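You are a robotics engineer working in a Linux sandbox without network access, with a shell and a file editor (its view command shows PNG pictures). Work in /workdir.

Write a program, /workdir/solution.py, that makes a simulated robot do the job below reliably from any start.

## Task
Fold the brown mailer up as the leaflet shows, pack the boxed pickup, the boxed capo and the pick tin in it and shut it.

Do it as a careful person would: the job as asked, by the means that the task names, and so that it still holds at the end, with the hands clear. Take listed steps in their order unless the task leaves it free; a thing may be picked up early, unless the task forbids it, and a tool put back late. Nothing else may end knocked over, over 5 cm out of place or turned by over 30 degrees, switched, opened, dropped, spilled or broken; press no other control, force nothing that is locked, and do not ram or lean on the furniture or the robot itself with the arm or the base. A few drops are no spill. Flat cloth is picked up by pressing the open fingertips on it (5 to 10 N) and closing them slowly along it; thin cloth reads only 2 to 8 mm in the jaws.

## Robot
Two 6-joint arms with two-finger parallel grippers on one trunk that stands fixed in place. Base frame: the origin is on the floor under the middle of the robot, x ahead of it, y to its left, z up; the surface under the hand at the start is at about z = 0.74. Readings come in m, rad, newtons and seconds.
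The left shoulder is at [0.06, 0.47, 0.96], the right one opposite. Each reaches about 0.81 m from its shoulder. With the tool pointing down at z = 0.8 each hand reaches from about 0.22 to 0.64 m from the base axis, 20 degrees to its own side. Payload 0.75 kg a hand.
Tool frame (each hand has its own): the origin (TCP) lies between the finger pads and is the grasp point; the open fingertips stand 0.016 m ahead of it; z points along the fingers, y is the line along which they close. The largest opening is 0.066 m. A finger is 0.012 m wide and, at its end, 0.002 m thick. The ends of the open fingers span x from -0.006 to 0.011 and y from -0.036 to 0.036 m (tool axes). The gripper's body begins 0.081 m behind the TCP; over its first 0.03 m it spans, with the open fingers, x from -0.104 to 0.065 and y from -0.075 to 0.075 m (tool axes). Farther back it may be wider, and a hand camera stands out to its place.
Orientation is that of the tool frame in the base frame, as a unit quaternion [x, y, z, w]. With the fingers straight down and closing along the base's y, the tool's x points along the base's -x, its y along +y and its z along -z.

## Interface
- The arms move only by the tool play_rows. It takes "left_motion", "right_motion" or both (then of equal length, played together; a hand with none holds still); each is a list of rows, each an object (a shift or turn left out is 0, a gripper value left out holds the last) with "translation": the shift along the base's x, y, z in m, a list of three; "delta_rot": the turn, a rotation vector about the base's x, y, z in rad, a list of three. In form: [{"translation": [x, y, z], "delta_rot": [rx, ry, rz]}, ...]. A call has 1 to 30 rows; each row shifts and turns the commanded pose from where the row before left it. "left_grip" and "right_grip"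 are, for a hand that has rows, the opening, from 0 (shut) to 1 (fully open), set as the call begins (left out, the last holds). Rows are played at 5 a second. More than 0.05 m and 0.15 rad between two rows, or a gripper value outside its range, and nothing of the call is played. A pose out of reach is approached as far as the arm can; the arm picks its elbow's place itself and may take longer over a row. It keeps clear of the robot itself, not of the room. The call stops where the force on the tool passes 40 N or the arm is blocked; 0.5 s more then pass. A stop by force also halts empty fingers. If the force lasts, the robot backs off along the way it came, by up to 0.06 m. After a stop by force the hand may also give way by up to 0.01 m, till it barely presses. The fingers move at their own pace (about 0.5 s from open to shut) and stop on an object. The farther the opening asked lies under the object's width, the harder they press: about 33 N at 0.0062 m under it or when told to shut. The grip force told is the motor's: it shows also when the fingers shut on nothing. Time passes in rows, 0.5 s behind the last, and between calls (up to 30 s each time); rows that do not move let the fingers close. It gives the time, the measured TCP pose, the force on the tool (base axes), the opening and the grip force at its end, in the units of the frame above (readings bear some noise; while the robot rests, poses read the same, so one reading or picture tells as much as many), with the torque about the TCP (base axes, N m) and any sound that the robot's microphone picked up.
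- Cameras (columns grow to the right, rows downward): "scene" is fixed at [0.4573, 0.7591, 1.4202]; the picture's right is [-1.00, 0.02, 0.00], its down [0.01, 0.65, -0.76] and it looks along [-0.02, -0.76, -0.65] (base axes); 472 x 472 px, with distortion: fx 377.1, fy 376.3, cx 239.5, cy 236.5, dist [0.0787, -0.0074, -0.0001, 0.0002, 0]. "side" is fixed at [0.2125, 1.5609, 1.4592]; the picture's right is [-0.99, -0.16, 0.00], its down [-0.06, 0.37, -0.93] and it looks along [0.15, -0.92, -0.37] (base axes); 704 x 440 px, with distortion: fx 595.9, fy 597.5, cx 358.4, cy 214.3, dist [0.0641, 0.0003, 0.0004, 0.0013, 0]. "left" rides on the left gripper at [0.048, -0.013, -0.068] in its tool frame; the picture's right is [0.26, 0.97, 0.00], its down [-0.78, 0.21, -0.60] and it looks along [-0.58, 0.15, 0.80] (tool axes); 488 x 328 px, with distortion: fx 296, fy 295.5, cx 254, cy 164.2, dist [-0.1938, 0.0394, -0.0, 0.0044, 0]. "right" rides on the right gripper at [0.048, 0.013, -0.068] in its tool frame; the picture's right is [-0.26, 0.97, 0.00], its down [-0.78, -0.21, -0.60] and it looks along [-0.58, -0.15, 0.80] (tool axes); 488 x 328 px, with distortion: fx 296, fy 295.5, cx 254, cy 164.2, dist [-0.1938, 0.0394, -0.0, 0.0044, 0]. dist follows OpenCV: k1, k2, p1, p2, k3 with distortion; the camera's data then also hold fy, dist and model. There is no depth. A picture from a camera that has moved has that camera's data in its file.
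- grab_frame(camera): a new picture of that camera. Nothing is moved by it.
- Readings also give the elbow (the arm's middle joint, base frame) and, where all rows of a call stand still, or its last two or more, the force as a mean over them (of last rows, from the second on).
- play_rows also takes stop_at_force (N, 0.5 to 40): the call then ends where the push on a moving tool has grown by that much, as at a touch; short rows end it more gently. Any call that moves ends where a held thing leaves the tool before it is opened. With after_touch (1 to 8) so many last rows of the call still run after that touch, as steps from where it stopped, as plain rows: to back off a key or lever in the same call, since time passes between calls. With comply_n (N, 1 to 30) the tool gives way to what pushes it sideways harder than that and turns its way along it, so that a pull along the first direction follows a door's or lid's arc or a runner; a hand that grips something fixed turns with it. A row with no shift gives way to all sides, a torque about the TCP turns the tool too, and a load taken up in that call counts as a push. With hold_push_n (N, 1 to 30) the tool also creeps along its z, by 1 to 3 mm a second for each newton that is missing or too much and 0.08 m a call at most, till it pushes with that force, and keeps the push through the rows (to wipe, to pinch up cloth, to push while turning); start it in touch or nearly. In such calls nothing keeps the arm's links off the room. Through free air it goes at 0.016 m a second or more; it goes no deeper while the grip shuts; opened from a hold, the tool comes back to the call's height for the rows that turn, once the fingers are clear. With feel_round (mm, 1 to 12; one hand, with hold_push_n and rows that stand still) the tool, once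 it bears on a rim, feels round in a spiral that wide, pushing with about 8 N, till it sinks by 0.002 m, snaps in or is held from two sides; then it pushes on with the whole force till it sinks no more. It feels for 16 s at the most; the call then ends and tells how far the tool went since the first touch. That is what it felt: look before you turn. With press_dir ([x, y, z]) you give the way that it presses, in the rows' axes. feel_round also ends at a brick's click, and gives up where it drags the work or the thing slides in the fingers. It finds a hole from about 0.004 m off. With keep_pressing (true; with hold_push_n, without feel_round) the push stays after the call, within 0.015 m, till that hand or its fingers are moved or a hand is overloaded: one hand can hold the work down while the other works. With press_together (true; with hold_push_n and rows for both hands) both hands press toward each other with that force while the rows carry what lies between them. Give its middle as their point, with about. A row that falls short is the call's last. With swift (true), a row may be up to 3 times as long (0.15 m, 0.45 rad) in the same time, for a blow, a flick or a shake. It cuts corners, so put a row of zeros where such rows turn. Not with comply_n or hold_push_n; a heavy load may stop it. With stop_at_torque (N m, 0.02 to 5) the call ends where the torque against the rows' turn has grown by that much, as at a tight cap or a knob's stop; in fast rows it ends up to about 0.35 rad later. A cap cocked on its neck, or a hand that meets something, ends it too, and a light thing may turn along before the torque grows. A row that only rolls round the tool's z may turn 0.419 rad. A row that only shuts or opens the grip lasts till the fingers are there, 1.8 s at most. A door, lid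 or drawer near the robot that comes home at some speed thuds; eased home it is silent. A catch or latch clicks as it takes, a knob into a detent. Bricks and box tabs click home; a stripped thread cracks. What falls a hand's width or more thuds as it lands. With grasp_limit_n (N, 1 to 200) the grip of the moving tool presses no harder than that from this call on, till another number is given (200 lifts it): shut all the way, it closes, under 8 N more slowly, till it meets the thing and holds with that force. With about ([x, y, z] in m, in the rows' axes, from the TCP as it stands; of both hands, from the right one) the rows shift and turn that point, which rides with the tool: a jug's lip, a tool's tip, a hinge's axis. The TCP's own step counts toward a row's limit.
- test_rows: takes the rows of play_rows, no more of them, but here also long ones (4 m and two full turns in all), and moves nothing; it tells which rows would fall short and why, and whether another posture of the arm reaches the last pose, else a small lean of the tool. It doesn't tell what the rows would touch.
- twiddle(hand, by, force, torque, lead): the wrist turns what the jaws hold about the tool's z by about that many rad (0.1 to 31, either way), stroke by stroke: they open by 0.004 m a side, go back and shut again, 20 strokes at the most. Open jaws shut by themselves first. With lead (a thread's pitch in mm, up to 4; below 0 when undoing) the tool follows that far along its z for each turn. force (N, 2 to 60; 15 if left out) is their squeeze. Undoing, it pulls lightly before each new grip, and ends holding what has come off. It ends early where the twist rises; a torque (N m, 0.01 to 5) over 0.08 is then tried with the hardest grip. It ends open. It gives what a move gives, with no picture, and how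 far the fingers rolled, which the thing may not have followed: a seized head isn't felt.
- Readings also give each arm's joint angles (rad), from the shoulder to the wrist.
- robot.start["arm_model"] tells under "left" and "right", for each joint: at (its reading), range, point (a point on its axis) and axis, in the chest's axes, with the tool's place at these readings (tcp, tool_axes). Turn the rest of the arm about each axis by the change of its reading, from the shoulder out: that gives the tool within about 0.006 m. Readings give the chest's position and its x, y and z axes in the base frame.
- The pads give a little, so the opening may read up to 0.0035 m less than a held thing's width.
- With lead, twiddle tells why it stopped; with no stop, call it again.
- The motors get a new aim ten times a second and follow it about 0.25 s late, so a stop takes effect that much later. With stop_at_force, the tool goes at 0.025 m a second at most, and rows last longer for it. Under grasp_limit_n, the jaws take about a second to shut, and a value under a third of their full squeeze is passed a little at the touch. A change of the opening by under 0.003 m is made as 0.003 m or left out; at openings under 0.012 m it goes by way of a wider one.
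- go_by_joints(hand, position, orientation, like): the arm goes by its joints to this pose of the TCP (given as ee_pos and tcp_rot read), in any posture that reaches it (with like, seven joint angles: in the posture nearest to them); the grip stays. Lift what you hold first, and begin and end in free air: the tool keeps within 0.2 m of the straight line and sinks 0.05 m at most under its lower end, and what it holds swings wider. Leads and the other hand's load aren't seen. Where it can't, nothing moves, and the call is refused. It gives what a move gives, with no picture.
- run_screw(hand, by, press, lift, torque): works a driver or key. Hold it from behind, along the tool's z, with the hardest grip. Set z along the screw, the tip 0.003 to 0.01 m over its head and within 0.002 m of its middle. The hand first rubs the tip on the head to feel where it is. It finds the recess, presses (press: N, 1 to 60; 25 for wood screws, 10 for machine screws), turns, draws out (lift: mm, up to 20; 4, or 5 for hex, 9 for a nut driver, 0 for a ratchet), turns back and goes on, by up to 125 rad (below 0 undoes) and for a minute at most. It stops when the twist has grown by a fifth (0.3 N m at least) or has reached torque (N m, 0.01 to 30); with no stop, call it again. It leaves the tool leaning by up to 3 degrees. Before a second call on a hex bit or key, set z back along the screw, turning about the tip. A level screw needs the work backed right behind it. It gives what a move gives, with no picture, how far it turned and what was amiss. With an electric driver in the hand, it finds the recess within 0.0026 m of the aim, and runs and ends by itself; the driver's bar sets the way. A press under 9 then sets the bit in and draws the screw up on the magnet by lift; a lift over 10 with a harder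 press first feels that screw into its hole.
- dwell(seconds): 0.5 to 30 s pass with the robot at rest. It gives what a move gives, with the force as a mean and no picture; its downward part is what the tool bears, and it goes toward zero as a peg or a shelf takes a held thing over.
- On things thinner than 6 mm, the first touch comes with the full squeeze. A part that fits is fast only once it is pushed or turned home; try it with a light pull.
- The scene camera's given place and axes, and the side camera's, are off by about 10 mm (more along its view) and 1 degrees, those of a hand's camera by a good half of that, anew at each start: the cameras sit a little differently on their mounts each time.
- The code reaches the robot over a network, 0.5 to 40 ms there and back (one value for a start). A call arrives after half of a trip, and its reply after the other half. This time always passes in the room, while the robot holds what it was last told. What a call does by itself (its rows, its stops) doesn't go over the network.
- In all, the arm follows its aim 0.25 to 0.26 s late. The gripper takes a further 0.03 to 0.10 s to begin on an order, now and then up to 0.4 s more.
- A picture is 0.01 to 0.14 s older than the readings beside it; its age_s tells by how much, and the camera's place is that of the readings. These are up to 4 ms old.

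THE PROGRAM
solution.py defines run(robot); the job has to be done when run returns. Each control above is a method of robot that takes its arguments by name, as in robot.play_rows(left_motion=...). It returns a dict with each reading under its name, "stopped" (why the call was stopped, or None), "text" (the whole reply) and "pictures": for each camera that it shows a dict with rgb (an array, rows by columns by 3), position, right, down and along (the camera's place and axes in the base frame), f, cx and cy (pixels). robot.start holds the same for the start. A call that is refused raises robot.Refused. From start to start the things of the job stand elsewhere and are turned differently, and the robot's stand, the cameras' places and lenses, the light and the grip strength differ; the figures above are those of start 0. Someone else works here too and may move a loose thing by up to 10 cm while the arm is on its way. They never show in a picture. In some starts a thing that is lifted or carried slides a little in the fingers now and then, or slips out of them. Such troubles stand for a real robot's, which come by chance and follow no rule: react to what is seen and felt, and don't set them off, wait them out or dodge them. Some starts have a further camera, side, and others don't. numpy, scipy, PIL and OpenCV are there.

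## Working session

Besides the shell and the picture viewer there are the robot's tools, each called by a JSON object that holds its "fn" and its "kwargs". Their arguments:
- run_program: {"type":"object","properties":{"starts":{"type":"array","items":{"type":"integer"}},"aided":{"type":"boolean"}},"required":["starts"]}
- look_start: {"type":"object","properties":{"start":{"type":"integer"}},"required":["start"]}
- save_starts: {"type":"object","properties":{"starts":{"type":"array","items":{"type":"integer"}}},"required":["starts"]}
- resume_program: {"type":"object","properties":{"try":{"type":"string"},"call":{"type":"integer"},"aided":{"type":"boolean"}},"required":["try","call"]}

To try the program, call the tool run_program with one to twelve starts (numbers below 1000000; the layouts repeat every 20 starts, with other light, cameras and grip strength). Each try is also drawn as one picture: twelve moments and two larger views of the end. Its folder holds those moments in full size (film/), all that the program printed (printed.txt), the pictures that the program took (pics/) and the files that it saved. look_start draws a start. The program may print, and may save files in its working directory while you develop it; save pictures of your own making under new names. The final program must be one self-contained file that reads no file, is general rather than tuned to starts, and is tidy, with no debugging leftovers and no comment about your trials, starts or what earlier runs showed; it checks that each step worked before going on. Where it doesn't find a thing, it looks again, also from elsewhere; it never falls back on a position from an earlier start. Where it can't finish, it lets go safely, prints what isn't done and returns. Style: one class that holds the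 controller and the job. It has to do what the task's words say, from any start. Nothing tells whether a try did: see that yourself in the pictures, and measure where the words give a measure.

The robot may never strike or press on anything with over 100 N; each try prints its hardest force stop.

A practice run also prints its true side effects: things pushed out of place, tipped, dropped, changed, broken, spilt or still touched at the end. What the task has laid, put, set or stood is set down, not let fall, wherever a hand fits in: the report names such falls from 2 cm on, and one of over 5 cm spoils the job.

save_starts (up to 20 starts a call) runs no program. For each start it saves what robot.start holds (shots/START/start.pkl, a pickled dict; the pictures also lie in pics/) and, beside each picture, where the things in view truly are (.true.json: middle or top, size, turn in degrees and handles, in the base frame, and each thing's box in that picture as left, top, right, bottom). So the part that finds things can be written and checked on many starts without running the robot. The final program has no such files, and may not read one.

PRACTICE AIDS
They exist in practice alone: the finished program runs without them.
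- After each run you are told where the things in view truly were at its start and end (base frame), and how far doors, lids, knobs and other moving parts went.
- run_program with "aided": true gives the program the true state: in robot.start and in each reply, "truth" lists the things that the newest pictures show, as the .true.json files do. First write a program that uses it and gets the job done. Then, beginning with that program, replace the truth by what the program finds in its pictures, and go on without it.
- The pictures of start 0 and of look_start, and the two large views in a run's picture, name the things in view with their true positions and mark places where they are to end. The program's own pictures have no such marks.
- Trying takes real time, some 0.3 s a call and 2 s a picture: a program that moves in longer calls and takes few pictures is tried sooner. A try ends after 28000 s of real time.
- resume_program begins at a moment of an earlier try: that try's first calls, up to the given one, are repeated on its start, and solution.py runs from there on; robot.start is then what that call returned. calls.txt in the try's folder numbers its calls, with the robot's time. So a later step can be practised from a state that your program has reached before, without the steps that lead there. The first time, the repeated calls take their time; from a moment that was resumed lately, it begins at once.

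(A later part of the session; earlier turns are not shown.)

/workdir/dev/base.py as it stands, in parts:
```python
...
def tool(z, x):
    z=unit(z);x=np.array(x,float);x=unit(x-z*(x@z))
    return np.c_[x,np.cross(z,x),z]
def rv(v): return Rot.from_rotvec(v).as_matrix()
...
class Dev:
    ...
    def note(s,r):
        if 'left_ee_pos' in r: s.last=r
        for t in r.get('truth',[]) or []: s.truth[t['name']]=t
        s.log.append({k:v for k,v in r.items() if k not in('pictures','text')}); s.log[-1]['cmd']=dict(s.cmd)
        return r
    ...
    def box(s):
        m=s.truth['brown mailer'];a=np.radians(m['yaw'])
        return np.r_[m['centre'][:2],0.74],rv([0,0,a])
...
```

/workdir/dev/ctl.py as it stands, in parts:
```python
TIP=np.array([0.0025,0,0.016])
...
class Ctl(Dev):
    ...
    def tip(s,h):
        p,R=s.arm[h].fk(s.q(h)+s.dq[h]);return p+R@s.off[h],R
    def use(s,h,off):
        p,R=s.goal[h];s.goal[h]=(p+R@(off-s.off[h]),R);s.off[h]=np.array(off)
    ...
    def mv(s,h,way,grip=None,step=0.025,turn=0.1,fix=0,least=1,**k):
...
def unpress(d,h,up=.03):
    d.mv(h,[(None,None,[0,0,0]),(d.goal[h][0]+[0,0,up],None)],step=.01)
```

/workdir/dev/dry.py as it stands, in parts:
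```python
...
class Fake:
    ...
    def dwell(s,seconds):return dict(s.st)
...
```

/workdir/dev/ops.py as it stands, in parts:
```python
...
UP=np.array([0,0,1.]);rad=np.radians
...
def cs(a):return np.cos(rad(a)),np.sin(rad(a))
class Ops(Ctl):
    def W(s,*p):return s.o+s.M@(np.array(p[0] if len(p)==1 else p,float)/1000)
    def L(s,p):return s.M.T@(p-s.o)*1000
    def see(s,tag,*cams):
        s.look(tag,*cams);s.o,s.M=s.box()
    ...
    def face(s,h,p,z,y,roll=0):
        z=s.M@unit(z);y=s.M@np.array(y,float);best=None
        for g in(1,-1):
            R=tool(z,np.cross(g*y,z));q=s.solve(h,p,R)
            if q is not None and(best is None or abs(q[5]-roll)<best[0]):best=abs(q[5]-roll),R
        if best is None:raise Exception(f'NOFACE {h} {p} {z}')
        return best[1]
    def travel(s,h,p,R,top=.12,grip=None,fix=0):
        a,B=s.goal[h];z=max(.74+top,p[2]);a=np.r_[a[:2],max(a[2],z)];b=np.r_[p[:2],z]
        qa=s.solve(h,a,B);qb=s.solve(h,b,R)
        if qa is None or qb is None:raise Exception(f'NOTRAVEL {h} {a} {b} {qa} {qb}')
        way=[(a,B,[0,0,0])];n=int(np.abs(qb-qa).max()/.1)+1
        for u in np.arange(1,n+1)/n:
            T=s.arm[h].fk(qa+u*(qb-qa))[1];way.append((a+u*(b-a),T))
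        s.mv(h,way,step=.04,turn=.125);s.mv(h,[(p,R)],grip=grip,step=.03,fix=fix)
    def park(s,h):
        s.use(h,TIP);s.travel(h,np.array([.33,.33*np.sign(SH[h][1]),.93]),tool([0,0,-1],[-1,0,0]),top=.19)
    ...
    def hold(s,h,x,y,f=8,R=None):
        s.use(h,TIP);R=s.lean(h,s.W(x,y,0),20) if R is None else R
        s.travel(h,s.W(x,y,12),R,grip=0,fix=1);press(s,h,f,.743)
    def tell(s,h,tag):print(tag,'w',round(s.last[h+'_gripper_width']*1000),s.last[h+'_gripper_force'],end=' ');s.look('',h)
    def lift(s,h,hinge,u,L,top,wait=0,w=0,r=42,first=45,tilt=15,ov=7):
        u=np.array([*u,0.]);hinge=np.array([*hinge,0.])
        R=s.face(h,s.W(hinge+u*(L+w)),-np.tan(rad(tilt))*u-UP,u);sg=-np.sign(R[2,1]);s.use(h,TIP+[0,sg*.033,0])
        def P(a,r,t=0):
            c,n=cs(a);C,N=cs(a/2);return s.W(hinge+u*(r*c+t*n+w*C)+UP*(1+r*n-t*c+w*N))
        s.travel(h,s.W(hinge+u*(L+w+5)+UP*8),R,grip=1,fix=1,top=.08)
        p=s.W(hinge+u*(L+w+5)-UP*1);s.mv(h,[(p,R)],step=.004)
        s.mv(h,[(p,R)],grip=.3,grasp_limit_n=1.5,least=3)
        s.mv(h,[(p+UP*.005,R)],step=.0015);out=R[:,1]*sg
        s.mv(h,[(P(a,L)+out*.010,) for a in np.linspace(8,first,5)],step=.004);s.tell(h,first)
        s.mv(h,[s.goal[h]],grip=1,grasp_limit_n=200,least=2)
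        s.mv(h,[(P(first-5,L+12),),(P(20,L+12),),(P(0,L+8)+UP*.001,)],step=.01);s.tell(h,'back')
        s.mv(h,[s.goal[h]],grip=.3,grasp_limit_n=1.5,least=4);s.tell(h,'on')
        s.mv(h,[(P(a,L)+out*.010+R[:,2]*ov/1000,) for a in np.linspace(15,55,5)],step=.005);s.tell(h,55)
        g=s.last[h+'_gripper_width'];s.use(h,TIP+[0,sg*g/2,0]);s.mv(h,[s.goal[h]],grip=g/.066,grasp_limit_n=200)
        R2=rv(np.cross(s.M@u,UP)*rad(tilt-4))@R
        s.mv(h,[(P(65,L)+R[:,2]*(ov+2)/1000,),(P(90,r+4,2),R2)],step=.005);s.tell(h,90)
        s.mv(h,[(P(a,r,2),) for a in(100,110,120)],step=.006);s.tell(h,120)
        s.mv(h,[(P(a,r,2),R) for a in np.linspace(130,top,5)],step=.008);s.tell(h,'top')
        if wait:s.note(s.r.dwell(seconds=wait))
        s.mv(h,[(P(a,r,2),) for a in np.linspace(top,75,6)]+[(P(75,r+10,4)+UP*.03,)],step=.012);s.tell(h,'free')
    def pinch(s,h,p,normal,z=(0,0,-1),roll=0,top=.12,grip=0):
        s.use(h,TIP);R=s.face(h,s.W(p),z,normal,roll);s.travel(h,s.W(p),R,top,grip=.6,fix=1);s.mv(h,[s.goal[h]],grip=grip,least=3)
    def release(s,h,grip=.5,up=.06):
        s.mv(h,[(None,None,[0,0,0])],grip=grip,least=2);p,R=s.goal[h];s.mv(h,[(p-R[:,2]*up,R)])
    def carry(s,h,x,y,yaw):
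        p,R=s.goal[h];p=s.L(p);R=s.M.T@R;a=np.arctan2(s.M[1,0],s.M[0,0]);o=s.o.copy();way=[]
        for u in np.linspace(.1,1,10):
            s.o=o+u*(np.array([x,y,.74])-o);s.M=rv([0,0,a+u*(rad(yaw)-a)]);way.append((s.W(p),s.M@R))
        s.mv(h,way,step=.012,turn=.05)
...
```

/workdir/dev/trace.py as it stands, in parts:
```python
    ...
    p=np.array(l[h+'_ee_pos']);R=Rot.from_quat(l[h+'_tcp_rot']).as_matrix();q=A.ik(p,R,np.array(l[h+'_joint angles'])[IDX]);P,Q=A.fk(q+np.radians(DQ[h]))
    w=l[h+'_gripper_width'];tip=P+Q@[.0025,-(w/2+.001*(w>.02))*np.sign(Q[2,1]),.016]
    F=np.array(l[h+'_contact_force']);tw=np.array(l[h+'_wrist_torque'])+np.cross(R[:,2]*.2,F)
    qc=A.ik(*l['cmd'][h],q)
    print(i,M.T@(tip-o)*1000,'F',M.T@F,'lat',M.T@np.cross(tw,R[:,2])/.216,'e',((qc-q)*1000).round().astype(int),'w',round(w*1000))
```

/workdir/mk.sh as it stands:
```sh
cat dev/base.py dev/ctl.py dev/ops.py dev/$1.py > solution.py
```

{"fn": "resume_program", "kwargs": {"try": "021_start33", "call": 11, "aided": true}}

```text
start 33: the program crashed; ended at 72 s after 38 calls; force stops 1, the hardest at 40 N; side effects: order board was pushed out of place; picture: runs/024_start33/film.png
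truly, at the start (base frame, m): brown mailer middle [0.318, 0.037, 0.741], turned -68.0 degrees; boxed pickup middle [0.357, -0.29, 0.76], turned -87.0 degrees; brown mailer inside top [0.321, 0.038, 0.743], turned -68.0 degrees; boxed capo middle [0.511, -0.283, 0.758], turned -87.0 degrees; pick tin middle [0.434, -0.286, 0.757], turned -87.0 degrees; brown mailer back wall middle [0.407, 0.073, 0.741], turned to -0.0 degrees (shut 90.0, open 0.0); brown mailer front wall middle [0.229, 0.001, 0.741], turned to 0.0 degrees (shut 90.0, open 0.0); brown mailer right outer wall middle [0.369, -0.091, 0.741], turned to 0.0 degrees (shut 90.0, open 0.0); brown mailer right back ear middle [0.453, -0.046, 0.741], turned to 0.0 degrees (shut 90.0, open 0.0); brown mailer left back ear middle [0.358, 0.19, 0.741], turned to 0.0 degrees (shut 90.0, open 0.0); brown mailer left outer wall middle [0.266, 0.165, 0.741], turned to 0.0 degrees (shut 90.0, open 0.0); brown mailer lid middle [0.495, 0.108, 0.741], turned to -0.0 degrees (shut 90.0, open 0.0); brown mailer right wall top middle [0.383, -0.126, 0.741], turned to 0.0 degrees (shut 90.0, open 0.0); brown mailer right front ear middle [0.277, -0.117, 0.741], turned to -0.0 degrees (shut 90.0, open 0.0); red goods board middle [0.432, -0.287, 0.744], turned -87.0 degrees; brown mailer left front ear middle [0.182, 0.12, 0.741], turned to -0.0 degrees (shut 90.0, open 0.0)
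truly, at the end (base frame, m): brown mailer middle [0.386, -0.052, 0.742], turned -87.0 degrees; boxed pickup middle [0.368, -0.367, 0.76], turned -87.0 degrees; brown mailer inside top [0.39, -0.051, 0.743], turned -87.0 degrees; boxed capo middle [0.521, -0.357, 0.758], turned -86.0 degrees; pick tin middle [0.444, -0.362, 0.757], turned -86.0 degrees; brown mailer left inner wall middle [0.374, 0.159, 0.754], turned to 20.2 degrees (shut 90.0, open 0.0); brown mailer left wall top middle [0.376, 0.124, 0.742], turned to 0.5 degrees (shut 90.0, open 0.0); brown mailer left outer wall middle [0.378, 0.086, 0.742], turned to -0.0 degrees (shut 90.0, open 0.0); brown mailer front wall middle [0.29, -0.057, 0.742], turned to 0.0 degrees (shut 90.0, open 0.0); brown mailer back wall middle [0.482, -0.046, 0.742], turned to -0.0 degrees (shut 90.0, open 0.0); brown mailer left back ear middle [0.473, 0.081, 0.742], turned to 0.0 degrees (shut 90.0, open 0.0); brown mailer right outer wall middle [0.394, -0.189, 0.742], turned to 0.2 degrees (shut 90.0, open 0.0); brown mailer left front ear middle [0.284, 0.07, 0.742], turned to 0.0 degrees (shut 90.0, open 0.0); brown mailer right front ear middle [0.299, -0.185, 0.742], turned to 0.0 degrees (shut 90.0, open 0.0); brown mailer right back ear middle [0.488, -0.173, 0.742], turned to 0.0 degrees (shut 90.0, open 0.0); brown mailer right wall top middle [0.396, -0.227, 0.742], turned to -0.1 degrees (shut 90.0, open 0.0)
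truly, parts that move: brown mailer back wall turns from 90 (shut) to 0 (open) degrees: -0 at the start, -0 to -0 on the way, -0 at the end; brown mailer front wall turns from 90 (shut) to 0 (open) degrees: 0 at the start, 0 to 0 on the way, 0 at the end; brown mailer right outer wall turns from 90 (shut) to 0 (open) degrees: 0 at the start, 0 to 0.2 on the way, 0.2 at the end; brown mailer right back ear turns from 90 (shut) to 0 (open) degrees: 0 at the start, 0 to 0.1 on the way, 0 at the end; brown mailer left back ear turns from 90 (shut) to 0 (open) degrees: 0 at the start, 0 to 0 on the way, 0 at the end; brown mailer left outer wall turns from 90 (shut) to 0 (open) degrees: 0 at the start, -0.1 to 1.6 on the way, -0 at the end; brown mailer lid turns from 90 (shut) to 0 (open) degrees: -0 at the start, -0 to -0 on the way, 0 at the end; brown mailer right wall top turns from 90 (shut) to 0 (open) degrees: 0 at the start, -0.1 to 0.1 on the way, -0.1 at the end
held [0.374, 0.062, 0.741] -87.0 0 
55 w 20 0.0  [0.374, 0.059, 0.742] -87.0 0 liw=1 lwt=1
back w 66 0.0  [0.374, 0.059, 0.741] -87.0 0 liw=1 lwt=1
on w 37 1.6  [0.374, 0.059, 0.741] -88.0 0 liw=1 lwt=1
55 w 35 3.3  [0.375, 0.058, 0.741] -88.0 0 liw=33 lwt=15
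90 w 36 7.4  [0.38, 0.052, 0.742] -89.0 0 liw=60
STOP left stopped in row 3 (left hand): the force on the tool passed its limit at 40 N (the readings
120 w 34 1.6  [0.381, 0.051, 0.741] -90.0 0 liw=55 lwt=6
top w 38 1.0  [0.386, -0.051, 0.742] -87.0 0 liw=14 lwt=-1
free w 37 0.0  [0.386, -0.052, 0.742] -87.0 0 liw=20
CHECK hook 42
s [0.386, -0.052, 0.742] -87.0 0 liw=20
pinch [0.386, -0.052, 0.742] -87.0 0 liw=20
Traceback (most recent call last):
  File "solution.py", line 247, in run
    f(d);A=d.arm;d.arm=None;d.check(f.__name__);d.arm=A
    ~^^^
  File "solution.py", line 259, in roll
    d.mv(h,[P(a,min(90+a,122)) for a in np.linspace(0,90,13)],step=.012);d.look('up',h,'side');d.note(d.r.dwell(seconds=10))
    ~~~~^^^^^^^^^^^^^^^^^^^^^^^^^^^^^^^^^^^^^^^^^^^^^^^^^^^^^^^^^^^^^^^^
  File "solution.py", line 119, in mv
    r=s.play(h,s.plan(h,way,step,turn,least),grip,**k)
               ~~~~~~^^^^^^^^^^^^^^^^^^^^^^^
  File "solution.py", line 109, in plan
    if np.linalg.norm(A.fk(qn)[0]-t)>1e-3 or (qn<A.rng[:,0]).any() or (qn>A.rng[:,1]).any():raise Exception(f'UNREACH {h} {t} {qn}')
                                                                                            ^^^^^^^^^^^^^^^^^^^^^^^^^^^^^^^^^^^^^^^^
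Exception: UNREACH left [0.3822 0.0691 0.848 ] [ 0.9968  1.2895  0.1772 -0.3193  2.1478  0.9382]
```

```bash
cd /workdir && python3 - <<'EOF'
s=open('dev/ops.py').read()
a=s.index("    def lift(");b=s.index("    def pinch(")
new='''    def width(s,h):return s.last[h+'_gripper_width']*1000
    def settle(s,h):
        for i in range(10):
            w=s.width(h);s.note(s.r.dwell(seconds=.5))
            if w-s.width(h)<.6:break
        return s.width(h)>18
    def lift(s,h,hinge,u,L,top,wait=0,w=0,r=42,first=45,tilt=15,ov=7):
        u=np.array([*u,0.]);hinge=np.array([*hinge,0.])
        R=s.face(h,s.W(hinge+u*(L+w)),-np.tan(rad(tilt))*u-UP,u);sg=-np.sign(R[2,1]);s.use(h,TIP+[0,sg*.027,0])
        def P(a,r,t=0):
            c,n=cs(a);C,N=cs(a/2);return s.W(hinge+u*(r*c+t*n+w*C)+UP*(1+r*n-t*c+w*N))
        for k in range(3):
            s.use(h,TIP+[0,sg*.033,0]);s.travel(h,s.W(hinge+u*(L+w+4+3*k)+UP*8),R,grip=1,fix=1,top=.08 if k==0 else .02)
            p=s.W(hinge+u*(L+w+4+3*k)-UP*(1.5+k));s.mv(h,[(p,R)],step=.004);out=[]
            for z in np.arange(0,7+k,.7):
                g=s.width(h);s.mv(h,[(p+UP*z/1000,R)],grip=.2,grasp_limit_n=1.5)
                if g-s.width(h)>.6:s.settle(h)
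                out.append(f'{s.L(s.tip(h)[0])[2]:.1f}/{s.width(h):.0f}')
            print(*out)
            s.use(h,TIP+[0,sg*s.width(h)/2000,0]);e=(s.goal[h][0]-P(4,L))*[1,1,0]
            s.mv(h,[(P(a,L)+e,) for a in np.linspace(8,first,6)],step=.003);ok=s.settle(h);s.tell(h,f'{first} {s.M.T@e*1000}')
            s.mv(h,[s.goal[h]],grip=1,grasp_limit_n=200,least=2);s.use(h,TIP+[0,sg*.033,0])
            s.mv(h,[(P(first-5,L+10)+e,),(P(20,L+10)+e,),(P(0,L+6)+e+UP*.001,)],step=.01);s.tell(h,'back')
            if ok:break
        else:raise Exception('no edge')
        s.mv(h,[s.goal[h]],grip=.2,grasp_limit_n=1.5);s.settle(h);s.tell(h,'on')
        s.use(h,TIP+[0,sg*s.width(h)/2000,0]);a0=(first-11-11*(w>0))*.5;d=s.goal[h][0]-P(a0,L)
        s.mv(h,[(P(a,L)+d,) for a in np.linspace(a0+5,58,6)],step=.004);s.tell(h,58)
        g=s.width(h)/1000;s.use(h,TIP+[0,sg*g/2,0]);s.mv(h,[s.goal[h]],grip=g/.066,grasp_limit_n=200)
        R2=rv(np.cross(s.M@u,UP)*rad(tilt-4))@R;s.o,s.M=s.box()
        s.mv(h,[(P(70,L-14),),(P(90,r+2,2),R2)],step=.005);s.tell(h,90)
        s.mv(h,[(P(a,r,2),) for a in(100,110,120)],step=.006);s.tell(h,120)
        s.mv(h,[(P(a,r,2),R) for a in np.linspace(130,top,5)],step=.008);s.tell(h,'top')
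        if wait:s.note(s.r.dwell(seconds=wait))
        s.mv(h,[(P(a,r,2),) for a in np.linspace(top,75,6)]+[(P(75,r+10,4)+UP*.03,)],step=.012);s.tell(h,'free')
'''
open('dev/ops.py','w').write(s[:a]+new+s[b:])
EOF
sh mk.sh g3
```

```text
(no output)
```

{"fn": "resume_program", "kwargs": {"try": "021_start33", "call": 11, "aided": true}}

```text
start 33: the program ran to its end; ended at 102 s after 62 calls; force stops 1, the hardest at 40 N; side effects: order box is still touched; picture: runs/025_start33/film.png
truly, at the start (base frame, m): brown mailer middle [0.318, 0.037, 0.741], turned -68.0 degrees; boxed pickup middle [0.357, -0.29, 0.76], turned -87.0 degrees; brown mailer inside top [0.321, 0.038, 0.743], turned -68.0 degrees; boxed capo middle [0.511, -0.283, 0.758], turned -87.0 degrees; pick tin middle [0.434, -0.286, 0.757], turned -87.0 degrees; brown mailer back wall middle [0.407, 0.073, 0.741], turned to -0.0 degrees (shut 90.0, open 0.0); brown mailer front wall middle [0.229, 0.001, 0.741], turned to 0.0 degrees (shut 90.0, open 0.0); brown mailer right outer wall middle [0.369, -0.091, 0.741], turned to 0.0 degrees (shut 90.0, open 0.0); brown mailer right back ear middle [0.453, -0.046, 0.741], turned to 0.0 degrees (shut 90.0, open 0.0); brown mailer left back ear middle [0.358, 0.19, 0.741], turned to 0.0 degrees (shut 90.0, open 0.0); brown mailer left outer wall middle [0.266, 0.165, 0.741], turned to 0.0 degrees (shut 90.0, open 0.0); brown mailer lid middle [0.495, 0.108, 0.741], turned to -0.0 degrees (shut 90.0, open 0.0); brown mailer right wall top middle [0.383, -0.126, 0.741], turned to 0.0 degrees (shut 90.0, open 0.0); brown mailer right front ear middle [0.277, -0.117, 0.741], turned to -0.0 degrees (shut 90.0, open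 0.0); red goods board middle [0.432, -0.287, 0.744], turned -87.0 degrees; brown mailer left front ear middle [0.182, 0.12, 0.741], turned to -0.0 degrees (shut 90.0, open 0.0)
truly, at the end (base frame, m): brown mailer middle [0.382, 0.021, 0.741], turned -86.0 degrees; boxed pickup middle [0.357, -0.296, 0.76], turned -86.0 degrees; brown mailer inside top [0.386, 0.022, 0.743], turned -86.0 degrees; boxed capo middle [0.511, -0.285, 0.758], turned -86.0 degrees; pick tin middle [0.434, -0.291, 0.757], turned -86.0 degrees; brown mailer right outer wall middle [0.392, -0.116, 0.742], turned to 0.1 degrees (shut 90.0, open 0.0); brown mailer right wall top middle [0.395, -0.154, 0.742], turned to 0.1 degrees (shut 90.0, open 0.0); brown mailer right front ear middle [0.297, -0.113, 0.742], turned to 0.7 degrees (shut 90.0, open 0.0); brown mailer right back ear middle [0.486, -0.099, 0.742], turned to 0.7 degrees (shut 90.0, open 0.0); brown mailer right inner wall middle [0.397, -0.191, 0.742], turned to -0.0 degrees (shut 90.0, open 0.0); brown mailer front wall middle [0.286, 0.014, 0.742], turned to 0.0 degrees (shut 90.0, open 0.0); brown mailer back wall middle [0.478, 0.028, 0.741], turned to -0.0 degrees (shut 90.0, open 0.0); brown mailer left outer wall middle [0.372, 0.159, 0.741], turned to -0.0 degrees (shut 90.0, open 0.0); brown mailer left inner wall middle [0.367, 0.217, 0.774], turned to -24.6 degrees (shut 90.0, open 0.0); brown mailer left wall top middle [0.369, 0.194, 0.745], turned to 74.3 degrees (shut 90.0, open 0.0); brown mailer left back ear middle [0.467, 0.155, 0.742], turned to 0.0 degrees (shut 90.0, open 0.0)
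truly, parts that move: brown mailer back wall turns from 90 (shut) to 0 (open) degrees: -0 at the start, -0 to -0 on the way, -0 at the end; brown mailer front wall turns from 90 (shut) to 0 (open) degrees: 0 at the start, 0 to 0 on the way, 0 at the end; brown mailer right outer wall turns from 90 (shut) to 0 (open) degrees: 0 at the start, 0 to 0.1 on the way, 0.1 at the end; brown mailer right back ear turns from 90 (shut) to 0 (open) degrees: 0 at the start, 0 to 0.8 on the way, 0.7 at the end; brown mailer left back ear turns from 90 (shut) to 0 (open) degrees: 0 at the start, 0 to 0 on the way, 0 at the end; brown mailer left outer wall turns from 90 (shut) to 0 (open) degrees: 0 at the start, -0.1 to 13.3 on the way, -0 at the end; brown mailer lid turns from 90 (shut) to 0 (open) degrees: -0 at the start, -0 to -0 on the way, 0 at the end; brown mailer right wall top turns from 90 (shut) to 0 (open) degrees: 0 at the start, 0 to 0.2 on the way, 0.1 at the end
held [0.373, 0.062, 0.741] -87.0 0 
-0.5/57 -0.4/53 0.0/48 0.1/48 0.6/48 0.7/48 2.5/48 3.8/48 4.3/48 4.5/48
55 [4.7231 0.     0.    ] w 48 2.7  [0.373, 0.06, 0.741] -87.0 0 liw=28 lwt=25
back w 66 0.1  [0.373, 0.059, 0.742] -87.0 0 liw=8 lwt=7
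on w 33 4.5  [0.373, 0.059, 0.742] -87.0 0 liw=13 lwt=7
58 w 13 0.6  [0.373, 0.059, 0.742] -87.0 0 liw=26 lwt=24 low=12
90 w 13 2.0  [0.373, 0.059, 0.741] -87.0 0 liw=29 lwt=37 low=13 rbe=1 rfe=1
120 w 14 4.2  [0.374, 0.059, 0.741] -87.0 0 liw=23 lwt=79 low=7 rbe=1 rfe=1
STOP left stopped in row 9 (left hand): the force on the tool passed its limit at 40 N (the readings
top w 20 0.6  [0.385, 0.037, 0.742] -87.0 0 liw=-26 lwt=102 rfe=1 rbe=1
free w 13 0.0  [0.382, 0.021, 0.742] -86.0 0 liw=-25 rfe=1 rbe=1 lwt=74
CHECK hook 55
s [0.382, 0.021, 0.742] -86.0 0 liw=-25 rfe=1 rbe=1 lwt=74
pinch [0.382, 0.021, 0.742] -86.0 0 liw=-25 lwt=74 rfe=1 rbe=1
up [0.382, 0.021, 0.742] -86.0 0 rbe=1 rfe=1 liw=-25 lwt=74
free [0.382, 0.021, 0.741] -86.0 0 rfe=1 rbe=1 liw=-25 lwt=74
CHECK roll 73
```

```bash
cd /workdir && python3 - <<'EOF'
s=open('dev/ops.py').read()
a=s.index("        s.mv(h,[s.goal[h]],grip=.2,grasp_limit_n=1.5);s.settle(h);s.tell(h,'on')");b=s.index("        R2=rv(np.cross(s.M@u,UP)*rad(tilt-4))")
new='''        a0=(first-11-11*(w>0))*.5;s.use(h,TIP+[0,sg*.027,0]);d=e+UP*(.002-P(a0,L)[2]+.74)
        s.mv(h,[(P(a0,L)+d,)],grip=.55,grasp_limit_n=1.5,step=.004);s.settle(h);s.tell(h,'on')
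        s.mv(h,[(P(a,L)+d,) for a in np.linspace(a0+5,55,6)],step=.004);s.tell(h,55)
        s.use(h,TIP+[0,sg*.018,0]);s.mv(h,[s.goal[h]],grip=.55,grasp_limit_n=200);s.tell(h,55)
'''
s=s[:a]+new+s[b:]
s=s.replace("s.mv(h,[(P(70,L-14),),(P(90,r+2,2),R2)],step=.005)","s.mv(h,[(P(90,r,2),R2)],step=.005)")
open('dev/ops.py','w').write(s)
EOF
sh mk.sh g3
```

```text
(no output)
```

{"fn": "resume_program", "kwargs": {"try": "021_start33", "call": 11, "aided": true}}

```text
start 33: the program crashed; ended at 122 s after 83 calls; force stops 0; side effects: order box right side is still touched; order box left inner is still touched; picture: runs/026_start33/film.png
truly, at the start (base frame, m): brown mailer middle [0.318, 0.037, 0.741], turned -68.0 degrees; boxed pickup middle [0.357, -0.29, 0.76], turned -87.0 degrees; brown mailer inside top [0.321, 0.038, 0.743], turned -68.0 degrees; boxed capo middle [0.511, -0.283, 0.758], turned -87.0 degrees; pick tin middle [0.434, -0.286, 0.757], turned -87.0 degrees; brown mailer back wall middle [0.407, 0.073, 0.741], turned to -0.0 degrees (shut 90.0, open 0.0); brown mailer front wall middle [0.229, 0.001, 0.741], turned to 0.0 degrees (shut 90.0, open 0.0); brown mailer right outer wall middle [0.369, -0.091, 0.741], turned to 0.0 degrees (shut 90.0, open 0.0); brown mailer right back ear middle [0.453, -0.046, 0.741], turned to 0.0 degrees (shut 90.0, open 0.0); brown mailer left back ear middle [0.358, 0.19, 0.741], turned to 0.0 degrees (shut 90.0, open 0.0); brown mailer left outer wall middle [0.266, 0.165, 0.741], turned to 0.0 degrees (shut 90.0, open 0.0); brown mailer lid middle [0.495, 0.108, 0.741], turned to -0.0 degrees (shut 90.0, open 0.0); brown mailer right wall top middle [0.383, -0.126, 0.741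], turned to 0.0 degrees (shut 90.0, open 0.0); brown mailer right front ear middle [0.277, -0.117, 0.741], turned to -0.0 degrees (shut 90.0, open 0.0); red goods board middle [0.432, -0.287, 0.744], turned -87.0 degrees; brown mailer left front ear middle [0.182, 0.12, 0.741], turned to -0.0 degrees (shut 90.0, open 0.0)
truly, at the end (base frame, m): brown mailer middle [0.373, 0.058, 0.742], turned -87.0 degrees; boxed pickup middle [0.357, -0.29, 0.76], turned -87.0 degrees; brown mailer inside top [0.377, 0.058, 0.743], turned -87.0 degrees; boxed capo middle [0.511, -0.283, 0.758], turned -87.0 degrees; pick tin middle [0.434, -0.286, 0.757], turned -87.0 degrees; brown mailer left inner wall middle [0.362, 0.271, 0.741], turned to 0.0 degrees (shut 90.0, open 0.0); brown mailer right outer wall middle [0.379, -0.08, 0.741], turned to -0.0 degrees (shut 90.0, open 0.0); brown mailer left wall top middle [0.364, 0.234, 0.741], turned to -0.0 degrees (shut 90.0, open 0.0); brown mailer right wall top middle [0.381, -0.118, 0.741], turned to 0.1 degrees (shut 90.0, open 0.0); brown mailer left outer wall middle [0.366, 0.196, 0.742], turned to -0.0 degrees (shut 90.0, open 0.0); brown mailer right inner wall middle [0.383, -0.155, 0.742], turned to -0.0 degrees (shut 90.0, open 0.0); brown mailer right front ear middle [0.284, -0.074, 0.742], turned to 0.0 degrees (shut 90.0, open 0.0); brown mailer right back ear middle [0.473, -0.065, 0.742], turned to 0.0 degrees (shut 90.0, open 0.0); brown mailer left back ear middle [0.461, 0.19, 0.742], turned to 0.0 degrees (shut 90.0, open 0.0); brown mailer left front ear middle [0.272, 0.181, 0.742], turned to 0.0 degrees (shut 90.0, open 0.0); brown mailer front wall middle [0.277, 0.053, 0.742], turned to 0.0 degrees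 (shut 90.0, open 0.0)
truly, parts that move: brown mailer back wall turns from 90 (shut) to 0 (open) degrees: -0 at the start, -0 to -0 on the way, -0 at the end; brown mailer front wall turns from 90 (shut) to 0 (open) degrees: 0 at the start, 0 to 0 on the way, 0 at the end; brown mailer right outer wall turns from 90 (shut) to 0 (open) degrees: 0 at the start, 0 to 0 on the way, -0 at the end; brown mailer right back ear turns from 90 (shut) to 0 (open) degrees: 0 at the start, 0 to 0 on the way, 0 at the end; brown mailer left back ear turns from 90 (shut) to 0 (open) degrees: 0 at the start, 0 to 0 on the way, 0 at the end; brown mailer left outer wall turns from 90 (shut) to 0 (open) degrees: 0 at the start, -0.1 to 1.4 on the way, -0 at the end; brown mailer lid turns from 90 (shut) to 0 (open) degrees: -0 at the start, -0 to -0 on the way, 0 at the end; brown mailer right wall top turns from 90 (shut) to 0 (open) degrees: 0 at the start, 0 to 0.1 on the way, 0.1 at the end
held [0.373, 0.062, 0.741] -87.0 0 
0.2/62 0.3/62 0.4/56 0.5/56 1.1/49 1.2/49 1.6/49 3.1/49 3.5/49 3.8/49
55 [3.9504 0.     0.    ] w 12 0.1  [0.373, 0.059, 0.742] -87.0 0 
back w 66 0.1  [0.373, 0.059, 0.742] -87.0 0 
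-0.4/60 -0.2/60 0.3/38 0.4/38 1.7/13 1.8/13 2.0/13 2.1/13 2.7/13 3.2/13 4.5/13 4.6/13
55 [18.337  0.     0.   ] w 13 0.0  [0.373, 0.058, 0.742] -87.0 0 
back w 66 0.0  [0.373, 0.058, 0.742] -87.0 0 
-0.4/60 -0.2/14 -0.3/14 0.0/14 0.1/14 0.2/14 0.1/14 0.2/14 1.5/14 2.7/14 2.8/14 3.0/14 3.8/14
55 [15.1439  0.      0.    ] w 14 0.1  [0.373, 0.058, 0.742] -87.0 0 
back w 66 0.0  [0.373, 0.058, 0.742] -87.0 0 
Traceback (most recent call last):
  File "solution.py", line 261, in run
    f(d);A=d.arm;d.arm=None;d.check(f.__name__);d.arm=A
    ~^^^
  File "solution.py", line 266, in hook
    d.lift('left',(-172.4,0),(-1,0),65.4,176,w=6.7,first=55)
    ~~~~~~^^^^^^^^^^^^^^^^^^^^^^^^^^^^^^^^^^^^^^^^^^^^^^^^^^
  File "solution.py", line 221, in lift
    else:raise Exception('no edge')
         ^^^^^^^^^^^^^^^^^^^^^^^^^^
Exception: no edge
```

```bash
cd /workdir && sed -i "s/w=l\[h+'_gripper_width'\];/w=l[h+'_gripper_width'];gf=l[h+'_gripper_force'];/; s/'lat',M.T@np.cross(tw,R\[:,2\])\/.216,//; s/round(w\*1000))/round(w*1000,1),gf)/" dev/trace.py && python3 dev/trace.py 026 left 6:84 | cut -c1-110 | awk 'NR<23 || (NR>27 && NR<44) || (NR>54 && NR<66)'
```

```text
6 pic held 
7 [-217.1    0.6   87.6] F [ 4.4  9.7 -2.5] e [ -4 -27   4  13  -3 -14] w 0.0 25.6
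8 [-250.4   -1.     5.9] F [1.3 1.5 4.2] e [ 1 -8  0 -8 -2  9] w 66.0 0.0
9 [-249.9   -0.5    6.2] F [ 0.   0.2 -6.4] e [  4 -28 -12 -10   6  12] w 66.0 0.1
10 [-250.6   -0.2    0.2] F [ -8.  -11.5  16.4] e [  0   2  -9  19 -11 -26] w 66.0 0.6
11 [-250.     1.     0.5] F [ -7.7 -11.3  16.5] e [  8   0  -7  10 -17 -23] w 62.4 1.0
12 [-250.     1.     0.4] F [ -7.7 -10.   17.4] e [  8   0  -7  10 -17 -23] w 62.4 1.4
13 [-250.     1.     0.5] F [-3.1 -3.4  3.7] e [  8 -20  -7   4 -10 -19] w 62.4 0.3
14 [-247.7    2.1    1.4] F [-0.5  3.6 -5.7] e [  8 -24  -7   0   1   1] w 55.6 1.2
15 [-247.7    2.2    1.5] F [-0.1  4.3 -5.8] e [  8 -24  -7   1   1   1] w 55.6 1.0
16 [-247.7    2.2    1.6] F [-0.3  4.7 -6.1] e [  8 -26  -7  -1   3   3] w 55.6 0.7
17 [-246.9    2.5    2.9] F [-2.4  1.1 -6. ] e [ 13 -26  -7   3  -1   8] w 49.2 2.2
18 [-246.8    2.6    3. ] F [-3.2  2.1 -5.5] e [ 13 -26  -6   4  -1   8] w 49.2 2.3
19 [-246.8    2.6    3.1] F [-1.9  2.2 -6.3] e [ 13 -28  -6   2   0  10] w 49.2 2.1
20 [-247.8    2.5    3.5] F [-1.1  2.7 -8.6] e [ 14 -30  -5   2  -1  10] w 49.2 2.0
21 [-247.8    2.6    5. ] F [-1.   3.8 -8.5] e [ 15 -27  -6   0  -3  11] w 49.2 2.1
22 [-247.8    2.5    5.5] F [-1.5  3.  -9.2] e [ 15 -28  -5   0  -5  11] w 49.2 1.8
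23 [-247.7    2.4    5.8] F [-2.4  3.5 -8.7] e [ 15 -30  -5  -1  -4  12] w 49.2 1.5
24 [-197.1    0.1   61.6] F [-0.4 -0.6 -6.7] e [  1 -26 -15  -2   9  -3] w 12.0 0.0
25 [-197.     0.4   61.9] F [-1.  -0.3 -8.8] e [  1 -26 -14  -1   8  -3] w 12.0 0.1
26 pic  
27 [-223.8    0.9   56.2] F [-0.3  2.4 -4.6] e [  1 -25  -8   5  -2  -2] w 66.0 0.2
33 [-256.9   -0.1    0.3] F [-5.  -9.2 20.2] e [  1   7  -9  16 -18 -29] w 66.0 0.2
34 [-256.2    0.5    0.1] F [-6.6 -6.8 21.1] e [  8   5 -11  12 -14 -33] w 59.6 1.4
35 [-256.2    0.5    0.1] F [-5.9 -6.7 21.3] e [  8   5 -11  12 -14 -33] w 59.6 1.1
36 [-256.1    0.5    0.3] F [-1.7 -1.5  1.7] e [  8 -15 -11   6  -8 -24] w 59.6 1.2
37 [-249.8    0.9    1.9] F [-0.6 -1.8 -3.9] e [  3 -18 -12   3  -1  -2] w 49.4 0.1
38 [-247.9    2.2    3.5] F [-2.7 -1.3 -4.1] e [  9 -18 -10  13  -3 -11] w 38.0 1.2
39 [-247.9    2.4    3.5] F [-2.1 -1.6 -4.8] e [  9 -18 -10  14  -3 -12] w 38.2 1.5
40 [-247.8    2.3    3.7] F [-4.7 -3.3 -4.7] e [  9 -20 -10  12  -1 -10] w 38.0 0.9
41 [-233.9    1.1    7.1] F [-0.6 -0.4 -2.9] e [ -3 -21  -6  14  -3 -20] w 19.2 0.0
42 [-230.8    2.3    8.2] F [-1.3 -2.8 -5.2] e [ -1 -21  -5  11   0 -15] w 13.2 0.0
43 [-230.7    2.4    8.4] F [ 0.4  1.4 -5.3] e [ -2 -20  -5  11  -1 -17] w 13.2 0.1
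44 [-230.9    2.1    8.5] F [ 0.9  1.1 -6.4] e [ -2 -22  -4  15  -2 -19] w 13.2 0.0
45 [-230.9    2.2    8.7] F [ 1.1  0.3 -7.3] e [ -2 -24  -3  14  -1 -17] w 13.2 0.0
46 [-230.8    2.3    8.8] F [ 1.   2.2 -8.3] e [ -2 -26  -2  13   1 -16] w 13.2 0.1
47 [-230.9    2.     9.4] F [ 1.2  0.6 -8. ] e [ -2 -26  -4  12   1 -15] w 13.2 0.1
48 [-230.7    2.4    9.9] F [ 2.4  2.9 -8. ] e [ -2 -27  -2  12   1 -15] w 13.2 0.0
60 [-260.6    0.6    0.2] F [ -7.8 -10.1  26.6] e [  2  12 -12  10 -13 -19] w 66.0 0.0
61 [-260.3    0.9    0.1] F [-10.4 -13.6  29.8] e [ 12   9 -12   8 -17 -28] w 59.6 1.2
62 [-260.3    1.9    0.1] F [-10.6 -14.   29.1] e [ 12   9 -12   8 -17 -28] w 59.6 1.2
63 [-247.9    3.7    2.9] F [-2.9 -2.9  2.3] e [  4 -12  -9  -3   2   8] w 40.4 0.1
64 [-241.     3.7    4.7] F [-2.  -3.3  2.4] e [  1 -11 -10   5   5  -3] w 25.6 0.1
65 [-233.8    4.     6.7] F [-1.2 -2.1  1.4] e [  0 -11 -10   5   8  -9] w 13.6 0.0
66 [-233.8    4.1    6.7] F [-1.3 -1.6  2.6] e [  0 -11 -10   5   8  -9] w 13.6 0.0
67 [-233.6    3.8    6.6] F [-1.4 -2.4 -0.2] e [ -1 -16 -10   2  11  -1] w 13.6 0.1
68 [-233.2    3.8    6.9] F [ 0.3 -2.4 -0.9] e [ -1 -18  -7   2   9  -2] w 13.6 0.0
69 [-233.2    3.2    7. ] F [ 0.1 -0.9 -3.8] e [ -2 -20  -7   0   9   1] w 13.6 0.1
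70 [-233.4    2.6    7.1] F [ 1.4  1.6 -5.3] e [ -1 -21  -8  -2   9   4] w 13.6 0.1
```

```bash
cd /workdir && python3 - <<'EOF'
s=open('dev/ops.py').read()
a=s.index("    def lift(");b=s.index("    def pinch(")
new='''    def finger(s,h,sg,w=None):s.use(h,TIP+[0,sg*(s.width(h) if w is None else w)/2000,0])
    def lift(s,h,hinge,u,L,top,wait=0,w=0,r=42,first=45):
        u=np.array([*u,0.]);hinge=np.array([*hinge,0.]);U=s.M@u
        R0=s.face(h,s.W(hinge+u*(L+w)),-np.tan(rad(7))*u-UP,u);sg=-np.sign(R0[2,1]);T=lambda a:rv(np.cross(U,UP)*rad(7-a))@R0
        def P(a,r,t=0):
            c,n=cs(a);C,N=cs(a/2);return s.W(hinge+u*(r*c+t*n+w*C)+UP*(1+r*n-t*c+w*N))
        for k in range(3):
            s.finger(h,sg,66);s.travel(h,s.W(hinge+u*(L+w+5+2*k)+UP*8),R0,grip=1,fix=1,top=.08 if k==0 else .02)
            p=s.W(hinge+u*(L+w+5+2*k)-UP*(1.5+k));s.mv(h,[(p,)],step=.004);out=[]
            s.mv(h,[(p-U*(.005+.002*k),)],step=.004)
            for z in np.arange(0,7+k,.7):
                g=s.width(h);s.finger(h,sg);s.mv(h,[(np.r_[s.goal[h][0][:2],p[2]+z/1000],)],grip=.3,grasp_limit_n=1.5)
                if g-s.width(h)>.6:s.settle(h)
                s.finger(h,sg);t=s.L(s.tip(h)[0])-hinge;out.append(f'{t@u-L-w:.1f},{t[2]:.1f}/{s.width(h):.0f}')
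            print(*out)
            e=(s.goal[h][0]-P(4,L))*[1,1,0];ok=s.width(h)>24
            if ok:s.mv(h,[(P(a,L)+e,) for a in np.linspace(8,first,6)],step=.003);s.settle(h);ok=s.width(h)>24;s.tell(h,f'{first} {s.M.T@e*1000}')
            s.mv(h,[s.goal[h]],grip=1,grasp_limit_n=200,least=2);s.finger(h,sg,66)
            if ok:break
        else:raise Exception('no edge')
        s.mv(h,[(P(first-5,L+10),),(P(20,L+10),T(15)),(P(0,L+6)+UP*.002,)],step=.01);s.tell(h,'back');s.o,s.M=s.box()
        a0=(first-11-11*(w>0))*.5;s.finger(h,sg,58);d=UP*(.743-P(a0,L)[2])
        s.mv(h,[(P(a0,L)+d,)],grip=.55,grasp_limit_n=1.5,step=.004);s.settle(h);s.tell(h,'on')
        s.mv(h,[(P(a,L)+d,) for a in np.linspace(a0+5,50,6)],step=.004);s.tell(h,50)
        s.finger(h,sg,36);s.mv(h,[(P(90,r,2),T(4))],step=.005,grip=.55,grasp_limit_n=200);s.tell(h,90)
        s.mv(h,[(P(a,r,2),) for a in(100,110,120)],step=.006);s.tell(h,120)
        s.mv(h,[(P(a,r,2),T(15)) for a in np.linspace(130,top,5)],step=.008);s.tell(h,'top')
        if wait:s.note(s.r.dwell(seconds=wait))
        s.mv(h,[(P(a,r,2),) for a in np.linspace(top,75,6)]+[(P(75,r+10,4)+UP*.03,)],step=.012);s.tell(h,'free')
'''
s=s[:a]+new+s[b:]
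s=s.replace("        return s.width(h)>18\n","")
open('dev/ops.py','w').write(s)
EOF
sh mk.sh g3
```

```text
(no output)
```

{"fn": "resume_program", "kwargs": {"try": "021_start33", "call": 11, "aided": true}}

```text
start 33: the program ran to its end; ended at 100 s after 64 calls; force stops 0; side effects: order box right side is still touched; picture: runs/027_start33/film.png
truly, at the start (base frame, m): brown mailer middle [0.318, 0.037, 0.741], turned -68.0 degrees; boxed pickup middle [0.357, -0.29, 0.76], turned -87.0 degrees; brown mailer inside top [0.321, 0.038, 0.743], turned -68.0 degrees; boxed capo middle [0.511, -0.283, 0.758], turned -87.0 degrees; pick tin middle [0.434, -0.286, 0.757], turned -87.0 degrees; brown mailer back wall middle [0.407, 0.073, 0.741], turned to -0.0 degrees (shut 90.0, open 0.0); brown mailer front wall middle [0.229, 0.001, 0.741], turned to 0.0 degrees (shut 90.0, open 0.0); brown mailer right outer wall middle [0.369, -0.091, 0.741], turned to 0.0 degrees (shut 90.0, open 0.0); brown mailer right back ear middle [0.453, -0.046, 0.741], turned to 0.0 degrees (shut 90.0, open 0.0); brown mailer left back ear middle [0.358, 0.19, 0.741], turned to 0.0 degrees (shut 90.0, open 0.0); brown mailer left outer wall middle [0.266, 0.165, 0.741], turned to 0.0 degrees (shut 90.0, open 0.0); brown mailer lid middle [0.495, 0.108, 0.741], turned to -0.0 degrees (shut 90.0, open 0.0); brown mailer right wall top middle [0.383, -0.126, 0.741], turned to 0.0 degrees (shut 90.0, open 0.0); brown mailer right front ear middle [0.277, -0.117, 0.741], turned to -0.0 degrees (shut 90.0, open 0.0); red goods board middle [0.432, -0.287, 0.744], turned -87.0 degrees; brown mailer left front ear middle [0.182, 0.12, 0.741], turned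 to -0.0 degrees (shut 90.0, open 0.0)
truly, at the end (base frame, m): brown mailer middle [0.374, 0.058, 0.742], turned -88.0 degrees; boxed pickup middle [0.357, -0.29, 0.76], turned -87.0 degrees; brown mailer inside top [0.378, 0.058, 0.743], turned -88.0 degrees; boxed capo middle [0.511, -0.283, 0.758], turned -87.0 degrees; pick tin middle [0.434, -0.286, 0.757], turned -87.0 degrees; brown mailer right outer wall middle [0.38, -0.08, 0.741], turned to -0.0 degrees (shut 90.0, open 0.0); brown mailer right wall top middle [0.381, -0.118, 0.741], turned to 0.0 degrees (shut 90.0, open 0.0); brown mailer left inner wall middle [0.368, 0.187, 0.828], turned to 1.9 degrees (shut 90.0, open 0.0); brown mailer right inner wall middle [0.383, -0.155, 0.742], turned to 0.0 degrees (shut 90.0, open 0.0); brown mailer right front ear middle [0.285, -0.074, 0.742], turned to 1.4 degrees (shut 90.0, open 0.0); brown mailer right back ear middle [0.474, -0.065, 0.742], turned to 1.4 degrees (shut 90.0, open 0.0); brown mailer left wall top middle [0.367, 0.205, 0.796], turned to 69.9 degrees (shut 90.0, open 0.0); brown mailer left outer wall middle [0.368, 0.184, 0.767], turned to 48.1 degrees (shut 90.0, open 0.0); brown mailer front wall middle [0.278, 0.054, 0.742], turned to 0.0 degrees (shut 90.0, open 0.0); brown mailer back wall middle [0.47, 0.062, 0.742], turned to 0.0 degrees (shut 90.0, open 0.0); brown mailer right lid wing middle [0.57, -0.052, 0.742], turned to 1.4 degrees (shut 90.0, open 0.0)
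truly, parts that move: brown mailer back wall turns from 90 (shut) to 0 (open) degrees: -0 at the start, -0 to -0 on the way, 0 at the end; brown mailer front wall turns from 90 (shut) to 0 (open) degrees: 0 at the start, 0 to 0 on the way, 0 at the end; brown mailer right outer wall turns from 90 (shut) to 0 (open) degrees: 0 at the start, 0 to 1.4 on the way, -0 at the end; brown mailer right back ear turns from 90 (shut) to 0 (open) degrees: 0 at the start, 0 to 1.4 on the way, 1.4 at the end; brown mailer left back ear turns from 90 (shut) to 0 (open) degrees: 0 at the start, 0 to 0.1 on the way, 0.1 at the end; brown mailer left outer wall turns from 90 (shut) to 0 (open) degrees: 0 at the start, 0 to 86.1 on the way, 48.1 at the end; brown mailer lid turns from 90 (shut) to 0 (open) degrees: -0 at the start, -0 to -0 on the way, 0 at the end; brown mailer right wall top turns from 90 (shut) to 0 (open) degrees: 0 at the start, 0 to 0 on the way, 0 at the end
held [0.373, 0.062, 0.741] -87.0 0 
2.7,0.4/63 -0.0,1.0/59 -0.0,1.0/59 -0.1,1.2/59 -0.2,1.4/58 -0.4,2.0/56 -0.6,2.3/56 -0.7,2.5/56 -0.8,2.9/56 -1.0,3.6/56
55 [4.7993 0.     0.    ] w 56 1.9  [0.373, 0.059, 0.741] -87.0 0 liw=15 lwt=36
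back w 66 0.0  [0.373, 0.059, 0.742] -87.0 0 lwt=12
on w 36 0.6  [0.373, 0.058, 0.741] -87.0 0 liw=4 lwt=17
50 w 36 0.8  [0.373, 0.058, 0.741] -87.0 0 liw=10 lwt=30 low=8
90 w 36 0.6  [0.373, 0.058, 0.741] -87.0 0 liw=15 lwt=53 low=11
120 w 36 1.3  [0.373, 0.058, 0.741] -87.0 0 liw=13 lwt=91 low=8
top w 36 0.1  [0.373, 0.058, 0.741] -87.0 0 liw=11 lwt=157
free w 36 0.0  [0.373, 0.058, 0.742] -87.0 0 liw=4 lwt=81
CHECK hook 57
s [0.373, 0.058, 0.742] -87.0 0 liw=4 lwt=81
pinch [0.373, 0.058, 0.742] -87.0 0 liw=5 lwt=83
up [0.374, 0.058, 0.743] -88.0 1 liw=-2 row=1 lwt=40 low=85 rfe=1 rbe=1
free [0.374, 0.058, 0.742] -88.0 0 liw=2 rfe=1 rbe=1 lwt=70 low=48 rlw=1
CHECK roll 75
```

```bash
cd /workdir && python3 - <<'EOF'
s=open('dev/ops.py').read()
s=s.replace("            print(*out)\n","            print(out[0],out[1],out[4],out[-1])\n")
s=s.replace(";s.tell(h,50)","").replace(";s.tell(h,120)","").replace(";s.tell(h,'on')","")
s=s.replace("s.mv(h,[(P(first-5,L+10),),(P(20,L+10),T(15)),(P(0,L+6)+UP*.002,)],step=.01);s.tell(h,'back');s.o,s.M=s.box()","s.o,s.M=s.box();s.mv(h,[(P(first-5,L+10),),(P(20,L+10),T(15)),(P(0,L+6)+UP*.002,)],step=.01)")
s=s.replace("T(15)) for a in np.linspace(130,top,5)]","T(end)) for a in np.linspace(130,top,5)]").replace("r=42,first=45):","r=42,first=45,end=15):")
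open('dev/ops.py','w').write(s)
EOF
cat > dev/f2.py <<'EOF'
def drag(d):pass
def shift(d,x,y,yaw):
    d.pinch('left',(-175,0,50),(1,0,0));d.carry('left',x,y,yaw);d.release('left');d.see('moved','scene')
def hooks(d):
    d.hold('right',60,0);d.see('held','scene')
    d.lift('left',(-172.4,0),(-1,0),65.4,176,w=6.7,first=55);unpress(d,'right')
    d.travel('right',d.W(240,0,100),d.goal['right'][1])
    d.hold('left',-30,0);d.see('held','scene')
    d.lift('right',(172.4,0),(1,0),65.4,176,w=6.7,first=55);unpress(d,'left');d.park('right')
def front(d):
    shift(d,.355,.07,-65)
    d.hold('right',80,45,10,R=d.M@tool([-.7,-.3,-1],[-1,0,0]));d.see('held','scene')
    d.lift('left',(30,-61.6),(0,-1),69.1,152,10,r=48);unpress(d,'right');d.park('right')
    d.park('left');d.see('front','scene','side')
def backears(d):
    shift(d,.31,.09,-100)
    d.hold('right',60,80);d.see('held','scene')
    d.lift('left',(-100,92),(-1,0),58.5,152,10,r=40);unpress(d,'right');d.park('right')
    d.hold('left',-40,80);d.see('held','scene')
    d.lift('right',(100,92),(1,0),58.5,152,10,r=40);unpress(d,'left');d.park('right');d.see('ears','scene','side')
STAGES=[drag,hooks,front,backears];RESUME=('021_start33','drag')
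EOF
sh mk.sh f2
```

```text
(no output)
```

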